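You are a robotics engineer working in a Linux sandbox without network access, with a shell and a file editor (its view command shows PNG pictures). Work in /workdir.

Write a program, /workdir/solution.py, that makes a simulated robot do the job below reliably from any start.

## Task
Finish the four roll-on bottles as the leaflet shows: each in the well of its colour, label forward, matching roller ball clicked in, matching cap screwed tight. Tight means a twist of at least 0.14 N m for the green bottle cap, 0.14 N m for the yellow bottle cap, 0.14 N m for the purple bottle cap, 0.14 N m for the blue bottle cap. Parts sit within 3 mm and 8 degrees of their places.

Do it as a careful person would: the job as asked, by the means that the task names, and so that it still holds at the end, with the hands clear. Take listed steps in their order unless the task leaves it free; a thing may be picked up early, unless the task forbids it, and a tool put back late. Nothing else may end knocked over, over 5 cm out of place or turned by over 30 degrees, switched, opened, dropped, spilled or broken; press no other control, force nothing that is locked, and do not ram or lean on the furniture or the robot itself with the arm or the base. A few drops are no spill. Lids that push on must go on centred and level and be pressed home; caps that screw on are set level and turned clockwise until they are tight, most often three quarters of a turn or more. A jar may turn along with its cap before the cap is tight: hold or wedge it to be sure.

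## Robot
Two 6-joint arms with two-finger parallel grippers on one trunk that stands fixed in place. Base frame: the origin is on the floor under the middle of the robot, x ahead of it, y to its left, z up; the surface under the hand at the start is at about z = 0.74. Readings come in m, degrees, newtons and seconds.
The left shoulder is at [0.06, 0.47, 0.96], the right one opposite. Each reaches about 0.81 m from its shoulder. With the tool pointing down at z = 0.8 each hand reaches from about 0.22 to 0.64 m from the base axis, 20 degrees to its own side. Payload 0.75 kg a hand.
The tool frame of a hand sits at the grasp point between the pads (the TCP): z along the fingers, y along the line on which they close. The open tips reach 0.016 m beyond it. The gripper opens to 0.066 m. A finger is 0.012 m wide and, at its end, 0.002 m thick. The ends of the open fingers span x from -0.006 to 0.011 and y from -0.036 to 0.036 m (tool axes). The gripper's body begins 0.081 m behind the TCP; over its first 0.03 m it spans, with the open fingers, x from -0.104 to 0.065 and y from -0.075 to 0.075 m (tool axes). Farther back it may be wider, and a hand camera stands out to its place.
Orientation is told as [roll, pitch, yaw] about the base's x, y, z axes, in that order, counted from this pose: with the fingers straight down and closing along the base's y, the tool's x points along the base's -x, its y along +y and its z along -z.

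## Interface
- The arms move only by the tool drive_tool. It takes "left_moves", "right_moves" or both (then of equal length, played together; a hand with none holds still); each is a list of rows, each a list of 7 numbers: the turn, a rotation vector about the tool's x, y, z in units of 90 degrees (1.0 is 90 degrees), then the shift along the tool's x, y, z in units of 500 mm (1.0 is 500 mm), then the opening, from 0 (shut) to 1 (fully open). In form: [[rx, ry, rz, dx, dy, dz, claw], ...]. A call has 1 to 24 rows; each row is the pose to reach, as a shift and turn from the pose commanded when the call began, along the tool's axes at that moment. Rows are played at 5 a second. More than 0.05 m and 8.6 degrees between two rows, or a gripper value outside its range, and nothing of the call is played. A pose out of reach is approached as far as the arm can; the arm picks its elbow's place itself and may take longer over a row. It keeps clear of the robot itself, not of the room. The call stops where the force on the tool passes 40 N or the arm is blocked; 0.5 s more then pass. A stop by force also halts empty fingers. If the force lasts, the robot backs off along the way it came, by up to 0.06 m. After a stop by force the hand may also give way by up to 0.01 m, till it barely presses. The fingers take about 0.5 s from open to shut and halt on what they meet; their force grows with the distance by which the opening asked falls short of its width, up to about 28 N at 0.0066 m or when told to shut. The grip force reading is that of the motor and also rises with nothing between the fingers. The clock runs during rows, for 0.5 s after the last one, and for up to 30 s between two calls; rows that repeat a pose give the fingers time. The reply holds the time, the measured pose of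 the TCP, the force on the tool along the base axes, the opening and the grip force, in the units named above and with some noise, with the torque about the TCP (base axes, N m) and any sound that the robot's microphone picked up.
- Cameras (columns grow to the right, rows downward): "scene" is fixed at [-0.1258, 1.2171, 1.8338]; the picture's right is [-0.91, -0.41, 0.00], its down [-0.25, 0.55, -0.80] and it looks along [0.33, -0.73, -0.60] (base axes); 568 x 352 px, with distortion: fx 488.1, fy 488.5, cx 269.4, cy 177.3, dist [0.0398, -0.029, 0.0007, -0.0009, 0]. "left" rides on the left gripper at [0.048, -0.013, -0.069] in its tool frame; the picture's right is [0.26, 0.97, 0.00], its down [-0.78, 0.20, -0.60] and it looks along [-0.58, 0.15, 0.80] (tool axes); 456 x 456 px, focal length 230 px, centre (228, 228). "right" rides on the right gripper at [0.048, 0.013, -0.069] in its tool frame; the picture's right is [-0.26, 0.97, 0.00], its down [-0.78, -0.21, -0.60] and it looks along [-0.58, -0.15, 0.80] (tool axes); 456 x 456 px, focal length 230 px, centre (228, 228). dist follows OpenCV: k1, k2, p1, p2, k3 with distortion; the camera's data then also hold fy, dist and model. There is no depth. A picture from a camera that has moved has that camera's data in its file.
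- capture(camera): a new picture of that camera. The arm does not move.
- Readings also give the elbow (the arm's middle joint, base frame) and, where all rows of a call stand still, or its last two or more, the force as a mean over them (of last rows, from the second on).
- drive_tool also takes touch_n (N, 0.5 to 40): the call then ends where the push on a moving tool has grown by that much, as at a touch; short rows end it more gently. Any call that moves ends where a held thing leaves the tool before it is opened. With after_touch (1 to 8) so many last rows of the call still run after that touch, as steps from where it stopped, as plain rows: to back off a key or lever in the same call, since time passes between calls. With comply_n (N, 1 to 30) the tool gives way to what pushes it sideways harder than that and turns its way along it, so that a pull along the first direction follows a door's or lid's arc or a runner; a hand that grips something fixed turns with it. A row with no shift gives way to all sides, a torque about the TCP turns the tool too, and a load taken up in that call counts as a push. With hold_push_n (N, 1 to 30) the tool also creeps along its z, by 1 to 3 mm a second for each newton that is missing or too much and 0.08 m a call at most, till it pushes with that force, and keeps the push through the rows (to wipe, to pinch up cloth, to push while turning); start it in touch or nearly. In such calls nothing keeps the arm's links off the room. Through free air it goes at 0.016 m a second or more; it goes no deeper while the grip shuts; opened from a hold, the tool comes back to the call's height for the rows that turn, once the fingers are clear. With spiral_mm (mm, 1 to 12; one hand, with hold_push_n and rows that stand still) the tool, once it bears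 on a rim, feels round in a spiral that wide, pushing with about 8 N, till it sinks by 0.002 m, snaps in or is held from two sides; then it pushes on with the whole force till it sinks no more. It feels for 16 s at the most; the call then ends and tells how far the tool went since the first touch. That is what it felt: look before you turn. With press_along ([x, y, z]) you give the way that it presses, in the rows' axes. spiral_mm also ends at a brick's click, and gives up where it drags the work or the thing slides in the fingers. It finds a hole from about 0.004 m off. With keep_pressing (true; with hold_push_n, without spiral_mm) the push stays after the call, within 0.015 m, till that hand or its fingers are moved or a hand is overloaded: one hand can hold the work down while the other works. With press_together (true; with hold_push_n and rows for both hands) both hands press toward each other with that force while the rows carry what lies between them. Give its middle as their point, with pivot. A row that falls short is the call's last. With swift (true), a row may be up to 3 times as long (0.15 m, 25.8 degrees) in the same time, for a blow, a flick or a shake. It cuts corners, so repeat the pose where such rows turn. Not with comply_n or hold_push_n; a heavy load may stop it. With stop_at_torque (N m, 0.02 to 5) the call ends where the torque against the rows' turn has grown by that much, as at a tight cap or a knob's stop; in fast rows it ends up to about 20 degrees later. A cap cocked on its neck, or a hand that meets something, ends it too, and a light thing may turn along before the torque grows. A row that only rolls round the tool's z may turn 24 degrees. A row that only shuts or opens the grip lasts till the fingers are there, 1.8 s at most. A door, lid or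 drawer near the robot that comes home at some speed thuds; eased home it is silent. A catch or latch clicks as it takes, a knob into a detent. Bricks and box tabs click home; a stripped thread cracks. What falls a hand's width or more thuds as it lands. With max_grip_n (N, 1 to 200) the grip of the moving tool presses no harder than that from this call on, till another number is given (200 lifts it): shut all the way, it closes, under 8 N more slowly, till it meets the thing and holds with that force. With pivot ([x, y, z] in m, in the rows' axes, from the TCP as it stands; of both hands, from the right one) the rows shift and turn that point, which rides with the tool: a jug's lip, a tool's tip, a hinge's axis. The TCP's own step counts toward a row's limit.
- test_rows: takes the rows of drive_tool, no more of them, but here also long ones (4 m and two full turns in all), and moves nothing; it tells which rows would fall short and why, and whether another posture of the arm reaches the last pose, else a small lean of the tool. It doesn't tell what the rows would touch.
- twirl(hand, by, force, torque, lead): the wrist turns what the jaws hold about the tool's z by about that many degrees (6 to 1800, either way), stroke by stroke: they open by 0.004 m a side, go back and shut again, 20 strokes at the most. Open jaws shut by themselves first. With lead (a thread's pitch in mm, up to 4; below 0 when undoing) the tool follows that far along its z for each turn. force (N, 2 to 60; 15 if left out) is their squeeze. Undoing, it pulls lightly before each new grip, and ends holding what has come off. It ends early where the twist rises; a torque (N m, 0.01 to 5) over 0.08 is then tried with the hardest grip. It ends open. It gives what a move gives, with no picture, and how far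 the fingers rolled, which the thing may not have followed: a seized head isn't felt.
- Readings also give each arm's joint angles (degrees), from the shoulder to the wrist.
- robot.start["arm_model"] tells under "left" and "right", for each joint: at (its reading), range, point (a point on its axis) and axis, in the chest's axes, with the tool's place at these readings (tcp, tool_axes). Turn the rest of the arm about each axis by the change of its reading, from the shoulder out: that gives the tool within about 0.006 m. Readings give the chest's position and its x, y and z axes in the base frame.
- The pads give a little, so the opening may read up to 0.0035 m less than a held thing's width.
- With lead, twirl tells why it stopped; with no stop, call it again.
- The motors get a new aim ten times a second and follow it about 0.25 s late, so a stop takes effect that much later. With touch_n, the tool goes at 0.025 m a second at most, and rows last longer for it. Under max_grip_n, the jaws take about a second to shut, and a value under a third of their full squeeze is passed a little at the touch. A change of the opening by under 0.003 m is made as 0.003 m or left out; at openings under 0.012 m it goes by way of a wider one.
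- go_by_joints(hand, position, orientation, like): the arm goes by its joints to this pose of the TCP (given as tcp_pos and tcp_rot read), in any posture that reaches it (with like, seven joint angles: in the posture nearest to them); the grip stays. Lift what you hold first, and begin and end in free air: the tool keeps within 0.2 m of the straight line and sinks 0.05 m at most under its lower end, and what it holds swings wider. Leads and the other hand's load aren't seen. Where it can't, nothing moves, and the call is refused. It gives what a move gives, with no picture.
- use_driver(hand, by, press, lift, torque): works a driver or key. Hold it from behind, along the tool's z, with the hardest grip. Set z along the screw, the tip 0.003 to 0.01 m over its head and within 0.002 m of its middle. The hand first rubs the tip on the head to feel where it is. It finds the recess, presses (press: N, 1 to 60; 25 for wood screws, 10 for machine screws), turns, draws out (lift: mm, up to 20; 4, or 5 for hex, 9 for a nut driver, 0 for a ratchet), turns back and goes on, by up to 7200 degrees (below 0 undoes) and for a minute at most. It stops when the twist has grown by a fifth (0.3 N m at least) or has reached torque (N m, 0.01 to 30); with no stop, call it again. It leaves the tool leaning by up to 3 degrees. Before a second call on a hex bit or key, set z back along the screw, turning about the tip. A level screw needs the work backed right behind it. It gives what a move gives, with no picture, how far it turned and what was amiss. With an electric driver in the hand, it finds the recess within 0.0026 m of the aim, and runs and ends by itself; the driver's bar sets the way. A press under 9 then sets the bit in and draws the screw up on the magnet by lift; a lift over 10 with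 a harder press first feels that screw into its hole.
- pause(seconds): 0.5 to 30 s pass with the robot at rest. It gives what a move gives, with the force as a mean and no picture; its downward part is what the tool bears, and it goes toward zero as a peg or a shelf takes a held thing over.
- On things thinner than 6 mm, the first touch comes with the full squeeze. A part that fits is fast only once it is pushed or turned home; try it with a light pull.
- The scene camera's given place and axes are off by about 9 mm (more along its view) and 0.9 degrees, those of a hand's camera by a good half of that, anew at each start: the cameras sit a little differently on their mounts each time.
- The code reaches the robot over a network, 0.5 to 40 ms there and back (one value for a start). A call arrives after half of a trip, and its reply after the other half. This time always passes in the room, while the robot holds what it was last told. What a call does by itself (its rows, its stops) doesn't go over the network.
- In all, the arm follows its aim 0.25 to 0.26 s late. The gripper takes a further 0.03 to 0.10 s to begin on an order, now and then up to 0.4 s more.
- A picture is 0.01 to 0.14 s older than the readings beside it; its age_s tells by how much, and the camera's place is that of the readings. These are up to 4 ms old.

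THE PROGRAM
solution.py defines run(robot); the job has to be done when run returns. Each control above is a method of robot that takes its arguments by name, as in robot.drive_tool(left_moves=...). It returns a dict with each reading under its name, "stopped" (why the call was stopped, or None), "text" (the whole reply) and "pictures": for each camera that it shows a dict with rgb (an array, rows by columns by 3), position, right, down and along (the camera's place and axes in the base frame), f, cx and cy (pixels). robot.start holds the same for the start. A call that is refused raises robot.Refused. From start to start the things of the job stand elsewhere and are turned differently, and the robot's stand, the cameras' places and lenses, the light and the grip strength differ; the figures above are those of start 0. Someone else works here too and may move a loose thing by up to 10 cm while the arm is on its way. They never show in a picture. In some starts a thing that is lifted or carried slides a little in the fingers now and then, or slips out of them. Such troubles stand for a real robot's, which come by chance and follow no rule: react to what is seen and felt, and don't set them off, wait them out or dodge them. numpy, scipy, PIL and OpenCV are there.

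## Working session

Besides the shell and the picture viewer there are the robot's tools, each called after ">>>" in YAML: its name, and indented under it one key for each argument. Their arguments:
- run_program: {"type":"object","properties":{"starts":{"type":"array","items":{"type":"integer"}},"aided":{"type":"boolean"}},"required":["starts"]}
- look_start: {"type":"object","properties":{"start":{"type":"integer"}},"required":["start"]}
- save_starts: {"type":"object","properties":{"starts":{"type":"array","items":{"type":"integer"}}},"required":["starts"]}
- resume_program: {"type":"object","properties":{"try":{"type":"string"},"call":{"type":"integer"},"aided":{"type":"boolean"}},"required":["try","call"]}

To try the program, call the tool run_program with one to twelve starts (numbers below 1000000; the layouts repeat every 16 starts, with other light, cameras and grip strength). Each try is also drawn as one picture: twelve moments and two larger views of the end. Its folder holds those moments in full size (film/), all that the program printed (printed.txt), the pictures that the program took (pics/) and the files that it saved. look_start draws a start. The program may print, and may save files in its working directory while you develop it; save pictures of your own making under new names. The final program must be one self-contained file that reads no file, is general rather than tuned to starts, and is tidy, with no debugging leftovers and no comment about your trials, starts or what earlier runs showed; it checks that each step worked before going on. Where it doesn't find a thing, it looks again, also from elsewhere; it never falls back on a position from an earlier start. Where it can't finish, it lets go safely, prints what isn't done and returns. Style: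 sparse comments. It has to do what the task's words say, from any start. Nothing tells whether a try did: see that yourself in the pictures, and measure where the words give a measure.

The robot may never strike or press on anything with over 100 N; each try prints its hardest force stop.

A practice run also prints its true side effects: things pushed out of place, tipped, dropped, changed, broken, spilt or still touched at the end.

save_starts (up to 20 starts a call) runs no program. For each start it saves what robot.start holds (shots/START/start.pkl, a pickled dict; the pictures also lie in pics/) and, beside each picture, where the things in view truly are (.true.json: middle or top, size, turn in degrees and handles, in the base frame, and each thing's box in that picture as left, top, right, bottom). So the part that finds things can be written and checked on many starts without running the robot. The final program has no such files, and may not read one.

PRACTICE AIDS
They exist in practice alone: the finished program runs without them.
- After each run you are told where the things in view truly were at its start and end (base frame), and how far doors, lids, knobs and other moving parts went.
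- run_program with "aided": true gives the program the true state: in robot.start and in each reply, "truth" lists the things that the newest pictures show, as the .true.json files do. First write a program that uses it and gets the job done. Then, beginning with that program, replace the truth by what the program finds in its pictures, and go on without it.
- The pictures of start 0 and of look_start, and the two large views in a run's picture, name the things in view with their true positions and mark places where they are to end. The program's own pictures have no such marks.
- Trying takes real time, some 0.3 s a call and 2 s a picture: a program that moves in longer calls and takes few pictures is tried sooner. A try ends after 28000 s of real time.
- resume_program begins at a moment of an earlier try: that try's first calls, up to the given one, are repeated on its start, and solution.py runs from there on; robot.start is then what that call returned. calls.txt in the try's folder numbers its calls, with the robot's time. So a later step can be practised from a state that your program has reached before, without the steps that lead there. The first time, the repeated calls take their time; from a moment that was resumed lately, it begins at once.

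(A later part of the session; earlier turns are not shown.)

```bash
cd /workdir && ls . src dev runs && cat src/a_geo.py src/b_vis.py
```

```text
.:
dev
pics
runs
shots
solution.py
src
start0
v

dev:
base0.py
cal0.pkl
cal0.py
cams.pkl
e1.py
e2.py
e3.py
e4.py
kin.py
ml.py
mont.py
mont2.py
off.py
sv.py
t1.py
t10.py
t11.py
t12.py
t13.py
t14.py
t15.py
t16.py
t17.py
t18.py
t2.py
t3.py
t4.py
t5.py
t6.py
t7.py
t8.py
t9.py
top.py
truth.py
vis0.py
w0.pkl
w1.pkl
w10.pkl
w12.pkl
w14.pkl
w15.pkl
w2.pkl
w3.pkl
w5.pkl
w6.pkl
w7.pkl
w9.pkl
z.py

runs:
002_start1
003_start0
004_start0
005_start0
005_start2
005_start9
006_start17
006_start20
007_start0
007_start1
007_start10
007_start12
007_start14
007_start15
007_start2
007_start3
007_start5
007_start6
007_start7
007_start9

src:
a_geo.py
b_vis.py
c_things.py
d_world.py
e_arm.py
f_plan.py
"""Finishes four roll-on bottles: bottles into the rack, rollers clicked in, caps screwed tight."""
import itertools

import cv2
import numpy as np
from scipy.spatial.transform import Rotation

COLOURS = ('green', 'yellow', 'purple', 'blue')
TABLE = 0.74
MM = 0.001
DEG = np.pi / 180
UP = np.array([0., 0., 1.])


class Trouble(Exception):
    """A step did not work."""


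# ---------------------------------------------------------------- geometry

def rot_x(a):
    c, s = np.cos(a), np.sin(a)
    return np.array([[1., 0, 0], [0, c, -s], [0, s, c]])


def rot_y(a):
    c, s = np.cos(a), np.sin(a)
    return np.array([[c, 0, s], [0, 1., 0], [-s, 0, c]])


def rot_z(a):
    c, s = np.cos(a), np.sin(a)
    return np.array([[c, -s, 0], [s, c, 0], [0, 0, 1.]])


def turn(vector):
    return cv2.Rodrigues(np.asarray(vector, float))[0]


def pose(R=None, p=(0, 0, 0)):
    T = np.eye(4)
    T[:3, 3] = p
    if R is not None:
        T[:3, :3] = R
    return T


def inv(T):
    return pose(T[:3, :3].T, -T[:3, :3].T @ T[:3, 3])


def apply(T, points):
    return np.asarray(points) @ T[:3, :3].T + T[:3, 3]


def shifted(T, by):
    return pose(T[:3, :3], T[:3, 3] + by)


def twist(x):
    return pose(turn(x[3:6]), x[:3])


def untwist(T):
    return np.concatenate([T[:3, 3], Rotation.from_matrix(T[:3, :3]).as_rotvec()])


def norm(v):
    return float(np.linalg.norm(v))


def unit(v):
    return np.asarray(v) / (norm(v) + 1e-12)


def wrap(angle, period=2 * np.pi):
    return (angle + period / 2) % period - period / 2


def heading(v):
    return np.arctan2(v[1], v[0])


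def ramp(x, a, b):
    return np.clip((x - a) / (b - a), 0, 1)


def box(x, y, z):
    """Corners of a box whose extents are given in mm."""
    return np.array(list(itertools.product(x, y, z)), float) * MM


def lathe(*profile, n=32):
    """Points of a round body whose (radius, height) pairs are given in mm."""
    a = np.arange(n) * 2 * np.pi / n
    return np.vstack([np.column_stack([r * np.cos(a), r * np.sin(a), np.full(n, z)]) for r, z in profile]) * MM


# ---------------------------------------------------------------- kinematics

DOWN = np.diag([-1., 1., -1.])
SIDES = {'left': 1, 'right': -1}
UPPER_ARM, ELBOW_BEND = np.hypot(0.3, 0.05955), np.arctan2(0.05955, 0.3)
FOREARM, HAND = 0.3, 0.1997


def facing(yaw, lean=0., roll=0.):
    """Tool axes with the fingers leaning toward the heading yaw and the camera behind them."""
    return rot_z(yaw) @ rot_x(roll) @ rot_y(-lean) @ DOWN


def forward(shoulder, q):
    """The tool's pose and the elbow's place at the joint angles q."""
    waist = rot_z(q[0])
    elbow = shoulder + waist @ rot_y(q[1] + ELBOW_BEND)[:, 2] * UPPER_ARM
    forearm = waist @ rot_y(q[1] + q[2])
    R = forearm @ rot_z(q[3]) @ rot_y(q[4]) @ rot_z(q[5])
    return pose(R, elbow + forearm[:, 2] * FOREARM + R[:, 2] * HAND), elbow


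def backward(shoulder, T):
    """The joint angles for a tool pose; out of reach, the arm is stretched toward it."""
    w = T[:3, 3] - T[:3, 2] * HAND - shoulder
    waist = heading(w)
    bend = np.arccos(np.clip((w @ w - UPPER_ARM ** 2 - FOREARM ** 2) / (2 * UPPER_ARM * FOREARM), -1, 1))
    upper = np.arctan2(np.hypot(w[0], w[1]), w[2]) - np.arctan2(FOREARM * np.sin(bend),
                                                                UPPER_ARM + FOREARM * np.cos(bend))
    M = (rot_z(waist) @ rot_y(upper + bend)).T @ T[:3, :3]
    return np.array([waist, upper - ELBOW_BEND, bend + ELBOW_BEND, np.arctan2(M[1, 2], M[0, 2]),
                     np.arccos(np.clip(M[2, 2], -1, 1)), np.arctan2(M[2, 1], -M[2, 0])])


# ---------------------------------------------------------------- pictures

WOOD = np.array([0.32, -0.46])
MOUNTS = {'left': pose(turn(np.radians([-31.15, -23.98, 72.42])), [0.0478, -0.0127, -0.069]),
          'right': pose(turn(np.radians([-25.7, -33.37, 100.8])), [0.0478, 0.0127, -0.069])}
BLADE = np.array([[8.09, 0.3, 15.56], [7.9, 1.93, 15.97], [-1.49, 0, 14.31], [18.69, 24.43, -36.39],
                  [-27.33, 7.26, -57.08], [18, 5.5, -37.8], [-1.3, 1, 13.8]]) * MM
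KNUCKLE = np.array([[18, 5, -34], [25, 5, -41], [25, 26, -41], [19, 26, -35], [20, 6, -62], [20, 27, -62],
                    [-27, 7, -53], [-27, 7, -62], [-27, 26, -62], [25, 6, -52], [25, 27, -52]]) * MM


def jaws(shape, width):
    return [(shape + [0, width / 2, 0]) * [1, sign, 1] for sign in (-1, 1)]


def sample(image, uv):
    uv = uv.astype(np.float32)
    return cv2.remap(image, uv[..., 0], uv[..., 1], cv2.INTER_LINEAR, borderMode=cv2.BORDER_REPLICATE)


class View:
    """A hand camera's picture; u and v are its log colour ratios, balanced on the wooden table."""

    def __init__(self, picture, arm=None, joints=None, width=0.066):
        self.rgb = np.asarray(picture['rgb'], np.float32)
        self.f, self.centre = picture['f'], np.array([picture['cx'], picture['cy']]) - 0.5
        self.arm, self.joints, self.width = arm, joints, width
        smooth = cv2.GaussianBlur(self.rgb, (0, 0), 0.7)
        log = np.log(smooth + 4)
        u, v, self.value = log[..., 0] - log[..., 1], log[..., 2] - log[..., 1], smooth.max(2)
        wood = (abs(u - WOOD[0] - 0.03) < 0.15) & (abs(v - WOOD[1]) < 0.25) & (self.value > 60)
        self.wood = np.array([np.median(u[wood]), np.median(v[wood])]) if wood.mean() > 0.05 else WOOD
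        cast = np.clip(self.wood - WOOD, -0.1, 0.1) * 0.7
        self.u, self.v = (u - cast[0]).astype(np.float32), (v - cast[1]).astype(np.float32)
        self.scores = {}

    @property
    def tool(self):
        return self.arm.tool_at(self.joints)

    @property
    def camera(self):
        return self.tool @ self.arm.mount

    def fingers(self):
        back = inv(self.arm.mount)
        return [apply(back, jaw) for shape in (BLADE, KNUCKLE) for jaw in jaws(shape, self.width)]

    def score(self, name):
        if name not in self.scores:
            u, v, value = self.u, self.v, self.value
            if name == 'green':
                m = np.minimum(ramp(u, 0.12, -0.12), ramp(v - 0.3 * u, -0.15, -0.35)) * ramp(value, 14, 30)
            elif name == 'blue':
                m = np.minimum(ramp(u, 0.04, -0.16), ramp(v, -0.3, -0.1)) * ramp(value, 25, 45)
            elif name == 'purple':
                m = np.minimum(ramp(u, 0.02, 0.14), ramp(v - 0.6 * np.maximum(u - 0.42, 0), -0.12, 0.16))
                m = m * ramp(value, 25, 45)
            elif name == 'yellow':
                m = np.minimum(ramp(u, 0.56, 0.44), ramp(u, -0.02, 0.1))
                m = np.minimum(m, ramp(v + 0.9 * (u - 0.28), -0.62, -0.92)) * ramp(value, 35, 60)
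            elif name == 'amber':
                m = np.minimum(ramp(v, -0.7, -1.0), ramp(u, 0.42, 0.54)) * ramp(value, 14, 30)
            else:
                m = -0.8 * np.log(value + 10)
            self.scores[name] = m.astype(np.float32)
        return self.scores[name]

    def project(self, points):
        return points[..., :2] / np.maximum(points[..., 2:], 1e-3) * self.f + self.centre

    def within(self, uv, margin=3):
        return ((uv > margin) & (uv < np.array(self.value.shape[::-1]) - 1 - margin)).all(-1)

    def on_plane(self, uv, height, camera):
        ray = camera[:3, :3] @ np.append((uv - self.centre) / self.f, 1)
        return camera[:3, 3] + ray * (height - camera[2, 3]) / min(ray[2], -1e-3)

    def mask(self, shapes, grow=0):
        m = np.zeros(self.value.shape, np.uint8)
        for shape in shapes:
            if shape[:, 2].min() > 0.002:
                cv2.fillConvexPoly(m, np.round(Hull(self, shape).uv).astype(np.int32), 1)
        return cv2.dilate(m, np.ones((2 * grow + 1,) * 2, np.uint8)) > 0


class Hull:
    """The outline of a convex shape in a picture."""

    def __init__(self, view, shape):
        uv = view.project(shape)
        order = cv2.convexHull(uv.astype(np.float32), returnPoints=False)[:, 0]
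        self.points, self.uv = shape[order], uv[order]
        edge = np.roll(self.uv, -1, 0) - self.uv
        self.lengths = np.linalg.norm(edge, axis=1) + 1e-9
        self.normals = np.column_stack([edge[:, 1], -edge[:, 0]]) / self.lengths[:, None]

    def holds(self, uv, margin=0.):
        return (uv @ self.normals.T - (self.uv * self.normals).sum(1) < margin).all(1)

    def samples(self, step):
        ends = np.concatenate([[0], np.cumsum(self.lengths)])
        along = np.arange(step / 2, min(ends[-1], 4000), step)
        k = np.searchsorted(ends, along) - 1
        a = along - ends[k]
        sharp = (self.normals * np.roll(self.normals, 1, 0)).sum(1) < 0.8
        keep = ~(sharp[k] & (a < 1.2) | np.roll(sharp, -1)[k] & (self.lengths[k] - a < 1.2))
        a = (a / self.lengths[k])[:, None]
        start, end = self.points[k], np.roll(self.points, -1, 0)[k]
        a = a * start[:, 2:] / (a * start[:, 2:] + (1 - a) * end[:, 2:])
        return (start * (1 - a) + end * a)[keep], self.normals[k][keep]


def outline(view, shapes, covers, step=2.):
    """Points (camera frame) and picture normals on the visible border of a union of convex shapes."""
    hulls = [Hull(view, shape) for shape in shapes if shape[:, 2].min() > 0.01]
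    covers = [Hull(view, shape) for shape in covers if shape[:, 2].min() > 0.002]
    rows = [np.zeros((0, 5))]
    for hull in hulls:
        points, normals = hull.samples(step)
        uv = view.project(points)
        keep = view.within(uv)
        for other in hulls:
            if other is not hull:
                keep &= ~other.holds(uv + 0.6 * normals, 0.3)
        for cover in covers:
            keep &= ~cover.holds(uv, 2.5)
        rows.append(np.hstack([points, normals])[keep])
    rows = np.vstack(rows)
    return rows[:, :3], rows[:, 3:]


def find_edges(view, name, uv, normals, reach):
    """How far along each normal the colour ends, and how clear that edge is."""
    half = int(2 * reach)
    t = np.arange(-half - 6, half + 7) * 0.5
    total = np.cumsum(sample(view.score(name), uv[:, None] + t[:, None] * normals[:, None]), 1)
    i = np.arange(6, 2 * half + 7)
    fall = (total[:, i - 1] - total[:, i - 5] - total[:, i + 4] + total[:, i]) / 4
    best = np.argmax(fall * (1 - 0.35 * (t[i] / reach) ** 2), 1)
    offset, fine = t[i][best], np.arange(-12, 13) * 0.25
    for _ in range(2):
        profile = sample(view.rgb, uv[:, None] + (offset[:, None] + fine)[..., None] * normals[:, None])
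        contrast = profile[:, 2:6].mean(1) - profile[:, -6:-2].mean(1)
        level = np.einsum('ntc,nc->nt', profile, contrast)
        slope = np.maximum(level[:, :-2] - level[:, 2:], 0)[:, 3:-3] ** 2
        offset = offset + (slope * fine[4:-4]).sum(1) / (slope.sum(1) + 1e-9)
    clear = ramp(fall[np.arange(len(uv)), best], 0.2, 0.5) * ramp(np.linalg.norm(contrast, axis=1), 6, 25)
    return offset, clear


class Fit:
    """Moves a rigid model until its outline lies on the picture's colour edges.

    model(T) lists (colour, shapes, covers) in the camera frame for the model's pose T there. The guess
    is trusted to spread (three shifts, three turns) along axes, given in the camera frame.
    """

    def __init__(self, view, model, guess, spread, axes=None, start=None, reaches=(6, 4, 3, 2)):
        self.T = guess if start is None else start
        self.good = self.seen = 0.
        self.axes = np.eye(3) if axes is None else axes
        prior = np.diag(np.append(spread, 0.15) ** -2.)
        for reach in reaches:
            found = self.measure(view, model, reach)
            if found is None:
                self.good = self.seen = 0.
                return
            J, offset, clear = found
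            back = np.append(self.difference(guess), 0)
            x, scale = np.zeros(7), max(0.5, 0.3 * reach)
            for _ in range(6):
                weight = clear / (1 + ((offset - J @ x) / scale) ** 2) ** (2 if reach <= 3 else 1) / (1.4 * scale) ** 2
                data = J.T @ (J * weight[:, None])
                x = np.linalg.solve(data + prior, J.T @ (weight * offset) + prior @ back)
            self.T = pose(turn(self.axes @ x[3:6]) @ self.T[:3, :3], self.T[:3, 3] + self.axes @ x[:3])
        error = offset - J @ x
        hits = clear * np.exp(-0.5 * (error / 0.8) ** 4)
        self.good, self.seen = hits.mean(), 2 * hits.sum()
        self.spread = np.sqrt(np.diag(np.linalg.inv(data + prior)))[:6]
        pull = J.T @ (weight * error)
        share = data[:6, 6] / (data[6, 6] + prior[6, 6])
        self.information = data[:6, :6] - np.outer(share, data[6, :6])
        self.pull = pull[:6] - share * (pull[6] - prior[6, 6] * x[6])

    def difference(self, T):
        """The shift and turn from the fitted pose to T, along the fit's axes."""
        spin = Rotation.from_matrix(T[:3, :3] @ self.T[:3, :3].T).as_rotvec()
        return np.concatenate([(T[:3, 3] - self.T[:3, 3]) @ self.axes, spin @ self.axes])

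    def measure(self, view, model, reach):
        rows = []
        for name, shapes, covers in model(self.T):
            points, normals = outline(view, shapes, covers)
            if len(points):
                g = np.column_stack([normals, -(normals * points[:, :2]).sum(1) / points[:, 2]]) * view.f / points[:, 2:]
                rows.append(np.column_stack([g @ self.axes, np.cross(points - self.T[:3, 3], g) @ self.axes,
                                             np.ones(len(g)),
                                             *find_edges(view, name, view.project(points), normals, reach)]))
        if sum(map(len, rows)) < 8:
            return None
        rows = np.vstack(rows)
        return rows[:, :7], rows[:, 7], rows[:, 8]


def best_shift(view, model, T, shifts, blur=1.5):
    """Of the shifts (camera frame), the one that puts the model's outline best on its colour's edge."""
    total = np.zeros(len(shifts))
    for name, shapes, covers in model(T):
        points, normals = outline(view, shapes, covers, 5.)
        if len(points):
            uv, score = view.project(points + shifts[:, None]), cv2.GaussianBlur(view.score(name), (0, 0), blur)
            total += np.clip(sample(score, uv - 2.5 * normals) - sample(score, uv + 2.5 * normals), -0.1, 0.6).sum(1)
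    return shifted(T, shifts[np.argmax(total)])


def lattice(reach, step):
    ticks = [np.arange(-r, r + 1e-9, step) for r in np.broadcast_to(reach, 3)]
    return np.stack(np.meshgrid(*ticks), -1).reshape(-1, 3)


def find_mount(views, side):
    """The camera's true place on the hand, from where it sees the open fingers."""
    first = views[0]
    mean = View(dict(rgb=np.mean([view.rgb for view in views], 0), f=first.f,
                     cx=first.centre[0] + 0.5, cy=first.centre[1] + 0.5))
    pairs = list(zip(jaws(BLADE, first.width), jaws(KNUCKLE, first.width)))

    def model(T):
        return [('dark', [apply(T, blade)], [apply(T, knuckle)]) for blade, knuckle in pairs]

    guess = inv(MOUNTS[side])
    start = best_shift(mean, model, guess, lattice(18 * MM, 1.5 * MM))
    fit = Fit(mean, model, guess, [5 * MM] * 3 + [0.3 * DEG] * 3, start=start, reaches=(6, 4, 3, 2, 2))
    return inv(fit.T), fit.good
```

```bash
cd /workdir && cat src/c_things.py src/d_world.py
```

```text
# ---------------------------------------------------------------- the things

PITCH, RACK_TOP, WELL_Y, WELL_FLOOR = 55.0, 32.2, 6.0, 4.0
BOTTLE_HEIGHT = 74.0
PATCHES = [box([x - 15.27, x + 15.27], [-33.3, -15.7], [RACK_TOP]) for x in (np.arange(4) - 1.5) * PITCH]
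SLEEVE = [np.array([[x, y, z] for x, y in ((14.4, -14.8), (14.8, -14.4), (14.8, 14.4), (14.4, 14.8))
                    for z in (5.4, 51.5)]) @ rot_z(k * np.pi / 2).T * MM for k in range(4)]
BODIES = {
    'rack': [box([-118, 118], [-38, 38], [0, RACK_TOP])],
    'bottle': [box([-15, 15], [-15, 15], [0, 57]), lathe((9, 57), (9, BOTTLE_HEIGHT), n=12)],
    'roller': [lathe((5.24, -11.5), (6.34, -10.08), (6.34, -3.67)), lathe((8.7, -3.67), (8.7, -2)),
               lathe((7.92, -2), (7.92, 6.16), (5.58, 8.44))],
    'cap': [lathe((12.5, -16.5), (12.5, 15.3), (11.2, 16.5))],
}
BALL = lathe((4.6, 8.5), (3.6, 10.3), (1.5, 11.5), n=12)
LYING = {'roller': (8.6 * MM, 95 * DEG), 'cap': (12.5 * MM, 90 * DEG)}


def resting(kind, x, y, yaw):
    """The pose of a thing on the table; a lying one's z runs from its lower end to its head, along yaw."""
    height, tilt = LYING.get(kind, (0, 0))
    return pose(rot_z(yaw) @ rot_y(tilt), [x, y, TABLE + height])


def seen_faces(T):
    eye = inv(T)[:3, 3]
    return [k for k in range(4) if rot_z(k * np.pi / 2)[:, 0] @ eye > 0.025]


class Thing:
    """The rack, a bottle (label on its -y), a roller or a cap. state: lost, loose, held or fitted."""

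    def __init__(self, kind, colour=None, T=None):
        self.kind, self.colour, self.T = kind, colour, T
        self.state = 'lost' if T is None else 'loose'
        self.clues = []

    def __str__(self):
        return f'{self.colour} {self.kind}' if self.colour else self.kind

    @property
    def place(self):
        return self.T[:3, 3]

    @property
    def yaw(self):
        return heading(self.T[:3, 2 if self.kind in LYING else 0])

    def model(self, covers):
        """Its coloured parts for a Fit."""
        def parts(T):
            if self.kind == 'rack':
                return [(colour, [apply(T, patch)], covers) for colour, patch in zip(COLOURS, PATCHES)]
            shapes = [SLEEVE[k] for k in seen_faces(T)] if self.kind == 'bottle' else BODIES[self.kind]
            own = [apply(T, BALL)] if self.kind == 'roller' and T[:3, 2] @ unit(T[:3, 3]) < 0.3 else []
            return [(self.colour, [apply(T, shape) for shape in shapes], covers + own)]
        return parts


COMPASS = np.array([[np.cos(a), np.sin(a)] for a in np.arange(24) * np.pi / 12])
GUESSES = {'bottle': (np.arange(0, 90, 10) * DEG, 28 * MM), 'cap': (np.arange(0, 180, 10) * DEG, 12.5 * MM),
           'roller': (np.arange(0, 360, 15) * DEG, 8.6 * MM), 'patch': (np.arange(0, 180, 10) * DEG, RACK_TOP * MM)}


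def blobs(view, colour):
    """The colour's blobs as (middle, extent in each direction, whether that extent is in sight)."""
    hidden = view.mask(view.fingers(), 3)
    mask = ((view.score(colour) > 0.5) & ~hidden).astype(np.uint8)
    mask = cv2.morphologyEx(mask, cv2.MORPH_CLOSE, np.ones((3, 3)))
    beside = cv2.dilate(hidden.astype(np.uint8), np.ones((5, 5))) > 0
    for contour in cv2.findContours(mask, cv2.RETR_EXTERNAL, cv2.CHAIN_APPROX_NONE)[0]:
        if cv2.contourArea(contour) > 45:
            uv = contour[:, 0]
            cut = beside[uv[:, 1], uv[:, 0]] | ~view.within(uv, 1)
            reach = (uv - uv.mean(0)) @ COMPASS.T
            whole = ~((reach > reach.max(0) - 0.7) & cut[:, None]).any(0)
            if whole.mean() > 0.6:
                yield uv.mean(0), reach.max(0) + 0.4, whole


def match_blob(view, camera, kind, middle, extent, whole):
    """The kind's resting pose that best explains a blob, as (misfit, x, y, yaw)."""
    yaws, height = GUESSES[kind]
    spot, back = view.on_plane(middle, TABLE + height, camera), inv(camera)
    best = (np.inf, 0, 0, 0)
    if not (0.15 < spot[0] < 0.8 and abs(spot[1]) < 0.55 and norm(spot - camera[:3, 3]) < 0.5):
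        return best
    for yaw in yaws:
        T = back @ resting(kind, spot[0], spot[1], yaw)
        shapes = ([PATCHES[0] - PATCHES[0].mean(0) * [1, 1, 0]] if kind == 'patch' else
                  [SLEEVE[k] for k in seen_faces(T)] if kind == 'bottle' else BODIES[kind])
        if shapes:
            shown = ((view.project(apply(T, np.vstack(shapes))) - middle) @ COMPASS.T).max(0)
            A, size = np.column_stack([COMPASS, shown])[whole], shown.mean()
            x = np.linalg.solve(A.T @ A, A.T @ (extent - shown)[whole])
            form = np.std(A @ x - (extent - shown)[whole])
            misfit = np.hypot(form / (0.3 + 0.025 * size), x[2] / (0.07 + 0.5 / size))
            if misfit < best[0]:
                best = (misfit, *view.on_plane(middle + x[:2], TABLE + height, camera)[:2], yaw)
    return best


class Hint:
    """What a blob in a picture may be."""

    def __init__(self, view, kind, colour, weight, x, y, yaw):
        self.view, self.kind, self.colour, self.weight = view, kind, colour, weight
        self.place, self.yaw = np.array([x, y]), yaw


def hints_in(view, colours=COLOURS):
    camera, hints = view.camera, []
    for colour in colours:
        for middle, extent, whole in blobs(view, colour):
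            matches = {kind: match_blob(view, camera, kind, middle, extent, whole) for kind in GUESSES}
            limit = min(3., min(match[0] for match in matches.values()) + 1)
            trust = min(1., extent.mean() / 12) * whole.mean() ** 2
            hints += [Hint(view, kind, colour, trust * np.exp(-misfit ** 2 / 4), *where)
                      for kind, (misfit, *where) in matches.items() if misfit < limit]
    return hints


def clusters(hints, radius):
    """Groups of hints at one place, the weightiest first."""
    groups = []
    while hints:
        near = [[b for b in hints if norm(a.place - b.place) < radius] for a in hints]
        groups.append(max(near, key=lambda group: sum(hint.weight for hint in group)))
        hints = [hint for hint in hints if hint not in groups[-1]]
    return groups


def rack_from(hints, radius):
    """The rack's pose on which most of the coloured patches agree, and those patches."""
    patches = [hint for hint in hints if hint.kind == 'patch']
    middles = np.array([PATCHES[COLOURS.index(hint.colour)].mean(0) for hint in patches])
    best = (0, None, [])
    for (i, a), (j, b) in itertools.combinations(enumerate(patches), 2):
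        gap = middles[j] - middles[i]
        if a.view is b.view and gap[0] and abs(norm(b.place - a.place) / norm(gap) - 1) < 0.12:
            yaw = heading(b.place - a.place) - heading(gap)
            T = resting('rack', *(a.place - (rot_z(yaw) @ middles[i])[:2]), yaw)
            near = [hint for hint, at in zip(patches, apply(T, middles)) if norm(hint.place - at[:2]) < radius]
            weight = sum(hint.weight for hint in near) * len({hint.colour for hint in near})
            if weight > best[0]:
                best = (weight, T, near)
    return best[1:]


def face_pixels(view, T, points):
    """Where points of a thing lie in the picture, or None if any is out of sight."""
    uv = view.project(apply(T, points))
    return uv if view.within(uv).all() else None


def label_clue(view, bottle, T, hidden):
    """For each face of the bottle, evidence for (above 0) or against its bearing the label."""
    clue, eye = np.zeros(4), inv(T)[:3, 3]
    grid = np.array([[14.8, y, z] for z in range(12, 47) for y in range(-11, 12)]) * MM
    score, level = view.score(bottle.colour), view.rgb.min(2)
    for k in range(4):
        points = grid @ rot_z(k * np.pi / 2).T
        frontal = unit(eye - points.mean(0)) @ rot_z(k * np.pi / 2)[:, 0]
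        uv = view.project(apply(T, points)).reshape(35, 23, 2)
        shown = (view.within(uv) & (sample(hidden, uv) < 0.5)).all(1)
        if frontal < 0.25 or not shown[10:25].all():
            continue
        rows = np.log(sample(level, uv).mean(1) + 8)
        plain = shown & (sample(score, uv).mean(1) > 0.7)
        if plain.sum() >= 6:
            band = np.convolve(rows, np.ones(5) / 5, 'same')[13:22].max() - np.percentile(rows[plain], 30)
            size = frontal * view.f * 8 * MM / norm(eye)
            clue[k] = ramp(size, 1.5, 5) * np.clip((band - 0.2) / 0.12, -1, 2)
    return clue


def opening_clue(view, cap, T, hidden):
    """Evidence that the cap is open at its -z end (above 0) or at the other."""
    eye = inv(T)[:3, 3]
    end = np.sign(eye[2])
    frontal = unit(eye - [0, 0, end * 0.0165])[2] * end
    if frontal < 0.25:
        return 0.
    radii = (2, 4, 6, 8, 9.3, 11.3)
    uv = view.project(apply(T, lathe(*[(r, end * 16.5) for r in radii], n=24))).reshape(6, 24, 2)
    if not (view.within(uv) & (sample(hidden, uv) < 0.5)).all():
        return 0.
    level = np.log(sample(view.value, uv) + 8)
    hollow = np.median(level[5]) - np.percentile(level[:5], 15)
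    size = frontal * view.f * 20 * MM / norm(eye)
    cap.debug = (hollow, size, end)
    return -end * ramp(size, 5, 14) * np.clip((hollow - 0.1) / 0.08, -1, 2)


# ---------------------------------------------------------------- the table and the arms' errors

ARM_ERRORS = np.concatenate([[2 * DEG] * 6, [5 * MM] * 3, [0.5 * DEG] * 3, [1.5 * MM] * 3, [0.6 * DEG] * 3])
VIEW_ERRORS = np.array([0.4 * MM] * 3 + [0.1 * DEG] * 3)
ON_TABLE = np.array([4 * MM, 4 * MM, 2 * MM, 1 * DEG, 1 * DEG, 15 * DEG])


class Sighting:
    """A thing's pose in one picture (camera frame), with the information that the picture gives on it."""

    def __init__(self, view, thing, T, information, pull):
        self.view, self.thing, self.T = view, thing, T
        values, vectors = np.linalg.eigh(information)
        keep = values > 1.
        self.root = np.sqrt(values[keep])[:, None] * vectors.T[keep]
        self.aim = vectors.T[keep] @ pull / np.sqrt(values[keep])


def bearing(hint, thing):
    """A hint as a sighting that tells only in which direction the thing lies."""
    camera = hint.view.camera
    height = GUESSES[hint.kind][1]
    spot = np.append(hint.place, TABLE + height)
    own = PATCHES[COLOURS.index(hint.colour)].mean(0) if hint.kind == 'patch' else UP * height * (hint.kind == 'bottle')
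    lever = thing.T[:3, :3] @ own
    ray = spot - camera[:3, 3]
    across = np.eye(3) - np.outer(unit(ray), unit(ray))
    J = across @ np.hstack([np.eye(3), np.cross(lever, np.eye(3))]) * hint.view.f / norm(ray) / 1.5
    return Sighting(hint.view, thing, inv(camera) @ pose(thing.T[:3, :3], spot - lever), J.T @ J * hint.weight, np.zeros(6))


def adjust(arms, sightings, rounds=6):
    """Finds the arms' errors and the things' places that agree best with all sightings."""
    things = list(dict.fromkeys(s.thing for s in sightings))
    views = list(dict.fromkeys(s.view for s in sightings))
    spreads = ([ARM_ERRORS] * len(arms) + [VIEW_ERRORS] * len(views) + [[0.1, 0.1, 1.]] * len(things))
    ends = np.cumsum([0] + [len(spread) for spread in spreads])
    slots = {key: np.arange(a, b) for key, a, b in zip(arms + views + things, ends, ends[1:])}
    prior = np.concatenate(spreads) ** -2.
    slack = {view: np.zeros(6) for view in views}
    for scale in np.geomspace(20, 3, rounds):
        H, g, cameras = np.diag(prior), np.zeros(len(prior)), {}
        for arm in arms:
            g[slots[arm]] = -arm.errors * prior[slots[arm]]
        for view in views:
            g[slots[view]] = -slack[view] * prior[slots[view]]
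            C = view.camera
            moved = [view.arm.tool_at(view.joints, 1e-5 * e) @ view.arm.mount for e in np.eye(len(ARM_ERRORS))]
            J = np.array([[*(M - C)[:3, 3], *(M[:3, :3] @ C[:3, :3].T)[[2, 0, 1], [1, 2, 0]]] for M in moved]).T / 1e-5
            cameras[view] = pose(turn(slack[view][3:]) @ C[:3, :3], C[:3, 3] + slack[view][:3]), np.hstack([J, np.eye(6)])
        for s in sightings:
            camera, J = cameras[s.view]
            seen = camera @ s.T
            spin = Rotation.from_matrix(s.thing.T[:3, :3] @ seen[:3, :3].T).as_rotvec()
            error = s.root @ np.concatenate([s.thing.place - seen[:3, 3], spin]) - s.aim
            lever = np.eye(6)
            lever[:3, 3:] = np.cross(seen[:3, 3] - camera[:3, 3], np.eye(3))
            A = s.root @ np.hstack([-lever @ J, np.eye(6)[:, [0, 1, 5]]])
            columns = np.concatenate([slots[s.view.arm], slots[s.view], slots[s.thing]])
            s.weight = 1 / (1 + error @ error / scale ** 2)
            H[np.ix_(columns, columns)] += s.weight * A.T @ A
            g[columns] -= s.weight * A.T @ error
        step = np.linalg.solve(H, g)
        for arm in arms:
            arm.errors = arm.errors + step[slots[arm]]
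        for view in views:
            slack[view] = slack[view] + step[slots[view]]
        for thing in things:
            x, y, yaw = step[slots[thing]]
            thing.T = pose(rot_z(yaw) @ thing.T[:3, :3], thing.place + [x, y, 0])


class World:
    def __init__(self, arms):
        self.arms = arms
        self.rack = Thing('rack')
        self.parts = {(kind, colour): Thing(kind, colour) for kind in ('bottle', 'roller', 'cap') for colour in COLOURS}

    def known(self):
        return [thing for thing in [self.rack, *self.parts.values()] if thing.state != 'lost']

    def covers(self, view, thing, T):
        """The fingers and the things that may hide the thing at T, in the camera frame."""
        back, shapes = inv(view.camera), view.fingers()
        middle = apply(back @ T, BODIES[thing.kind][0].mean(0))
        for other in self.known():
            if other.kind == thing.kind and other.colour == thing.colour:
                continue
            for shape in BODIES[other.kind]:
                points = apply(back @ other.T, shape)
                if other.kind == 'rack':
                    eye, spot = inv(back @ other.T)[:3, 3], apply(inv(other.T), T[:3, 3])
                    nearer = ((np.sign(spot[:2]) * (eye - spot)[:2] < 0) | (abs(spot[:2]) < [0.118, 0.038])).all()
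                else:
                    nearer = thing.kind == 'rack' or norm(points.mean(0)) < norm(middle)
                if nearer:
                    shapes.append(points)
        return shapes

    def fit(self, view, thing, T=None, spread=ON_TABLE, search=0.):
        """Fits the thing near the pose T (base frame) in one picture; None if it is out of view."""
        T = thing.T if T is None else T
        camera = view.camera
        guess = inv(camera) @ T
        middle = apply(guess, BODIES[thing.kind][0].mean(0))
        if middle[2] < 0.03 or not view.within(view.project(middle), -200 if thing.kind == 'rack' else -10):
            return None
        model, axes = thing.model(self.covers(view, thing, T)), camera[:3, :3].T
        start = best_shift(view, model, guess, lattice([search, search, 0], search / 6) @ axes.T) if search else None
        fit = Fit(view, model, guess, spread, axes, start)
        fit.pose = camera @ fit.T
        return fit

    def sight(self, view, thing):
        fit = self.fit(view, thing)
        if fit and fit.good > 0.6 and fit.seen > 25:
            return Sighting(view, thing, fit.T, fit.information, fit.pull)

    def support(self, views, thing):
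        """How well the pictures bear out the thing's pose, and the pose refined."""
        total, shifts = 0., []
        for view in views:
            if norm(view.camera[:3, 3] - thing.place) < 0.45:
                fit = self.fit(view, thing, spread=ON_TABLE * 0.6)
                if fit and fit.good > 0.5:
                    weight = min(fit.seen, 70) / 70 * ramp(fit.good, 0.5, 0.9)
                    moved = Thing(thing.kind, T=fit.pose)
                    shifts.append([weight, *(moved.place - thing.place)[:2], wrap(moved.yaw - thing.yaw)])
                    total += weight
        if not total:
            return 0., thing.T
        x, y, yaw = np.average(np.array(shifts)[:, 1:], 0, np.array(shifts)[:, 0])
        return total, resting(thing.kind, thing.place[0] + x, thing.place[1] + y, thing.yaw + yaw)

    def in_rack(self, place):
        return self.rack.T is not None and (abs(apply(inv(self.rack.T), [*place[:2], TABLE])[:2]) < [0.118, 0.038]).all()

    def rough_calibration(self, views):
        hints = [hint for view in views for hint in hints_in(view)]
        self.rack.T, patches = rack_from(hints, 0.03)
        sightings = [bearing(hint, self.rack) for hint in patches]
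        for kind, colour in self.parts:
            own = [h for h in hints if (h.kind, h.colour) == (kind, colour) and not self.in_rack(h.place)]
            for group in clusters(own, 0.025)[:1]:
                thing = Thing(kind, colour, resting(kind, *group[0].place, 0))
                sightings += [bearing(hint, thing) for hint in group]
        adjust(self.arms, sightings)

    def discover(self, views, things, enough=0.9):
        """Looks for the things in the pictures, with nothing assumed of their places."""
        colours = [c for c in COLOURS if any(thing.colour in (c, None) for thing in things)]
        hints = [hint for view in views for hint in hints_in(view, colours)]
        for thing in things:
            if thing.kind == 'rack':
                poses = [T for T in rack_from(hints, 0.008)[:1] if T is not None]
            else:
                rivals = [other.place[:2] for other in self.known() if other is not thing and other.kind != 'rack']
                own = [h for h in hints if (h.kind, h.colour) == (thing.kind, thing.colour) and not self.in_rack(h.place)
                       and all(norm(h.place - rival) > 0.012 for rival in rivals)]
                poses = []
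                for group in clusters(own, 0.01)[:3]:
                    place = np.average([hint.place for hint in group], 0, [hint.weight for hint in group])
                    yaws = [hint.yaw for hint in sorted(group, key=lambda hint: -hint.weight)[:3]]
                    yaws += [yaws[0] + np.pi] * (thing.kind == 'roller')
                    poses += [resting(thing.kind, *place, yaw) for yaw in yaws]
            trials = [self.support(views, Thing(thing.kind, thing.colour, T)) for T in poses]
            support, T = max(trials, key=lambda trial: trial[0], default=(0, None))
            thing.support = support
            if support > enough:
                thing.T, thing.state, thing.clues = T, 'loose', []

    def calibrate(self, views):
        for _ in range(2):
            sightings = [self.sight(view, thing) for view in views for thing in self.known()
                         if norm(view.camera[:3, 3] - thing.place) < 0.5]
            adjust(self.arms, [s for s in sightings if s])

    def read_clues(self, view, thing, fit=None):
        """Notes what the picture tells of a bottle's label or a cap's open end, and turns the pose to suit."""
        fit = fit or self.fit(view, thing, spread=ON_TABLE * 0.5)
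        if thing.kind not in ('bottle', 'cap') or not fit or fit.good < 0.5:
            return
        hidden = view.mask(self.covers(view, thing, thing.T), 2).astype(np.float32)
        if thing.kind == 'cap':
            clue = opening_clue(view, thing, fit.T, hidden)
            clue = np.array([clue, -clue]) / 2
        else:
            clue = np.roll(label_clue(view, thing, fit.T, hidden), 1)
        thing.clues.append(clue)
        k = int(np.argmax(sum(thing.clues)))
        thing.clues = [np.roll(c, -k) for c in thing.clues]
        thing.T = thing.T @ pose(rot_x(k * np.pi) if thing.kind == 'cap' else rot_z(k * np.pi / 2))


def certainty(thing):
    """By how much the thing's pose leads the best of its look-alikes."""
    if thing.kind not in ('bottle', 'cap'):
        return np.inf
    return sum(thing.clues)[0] - sum(thing.clues)[1:].max() if thing.clues else 0.
```

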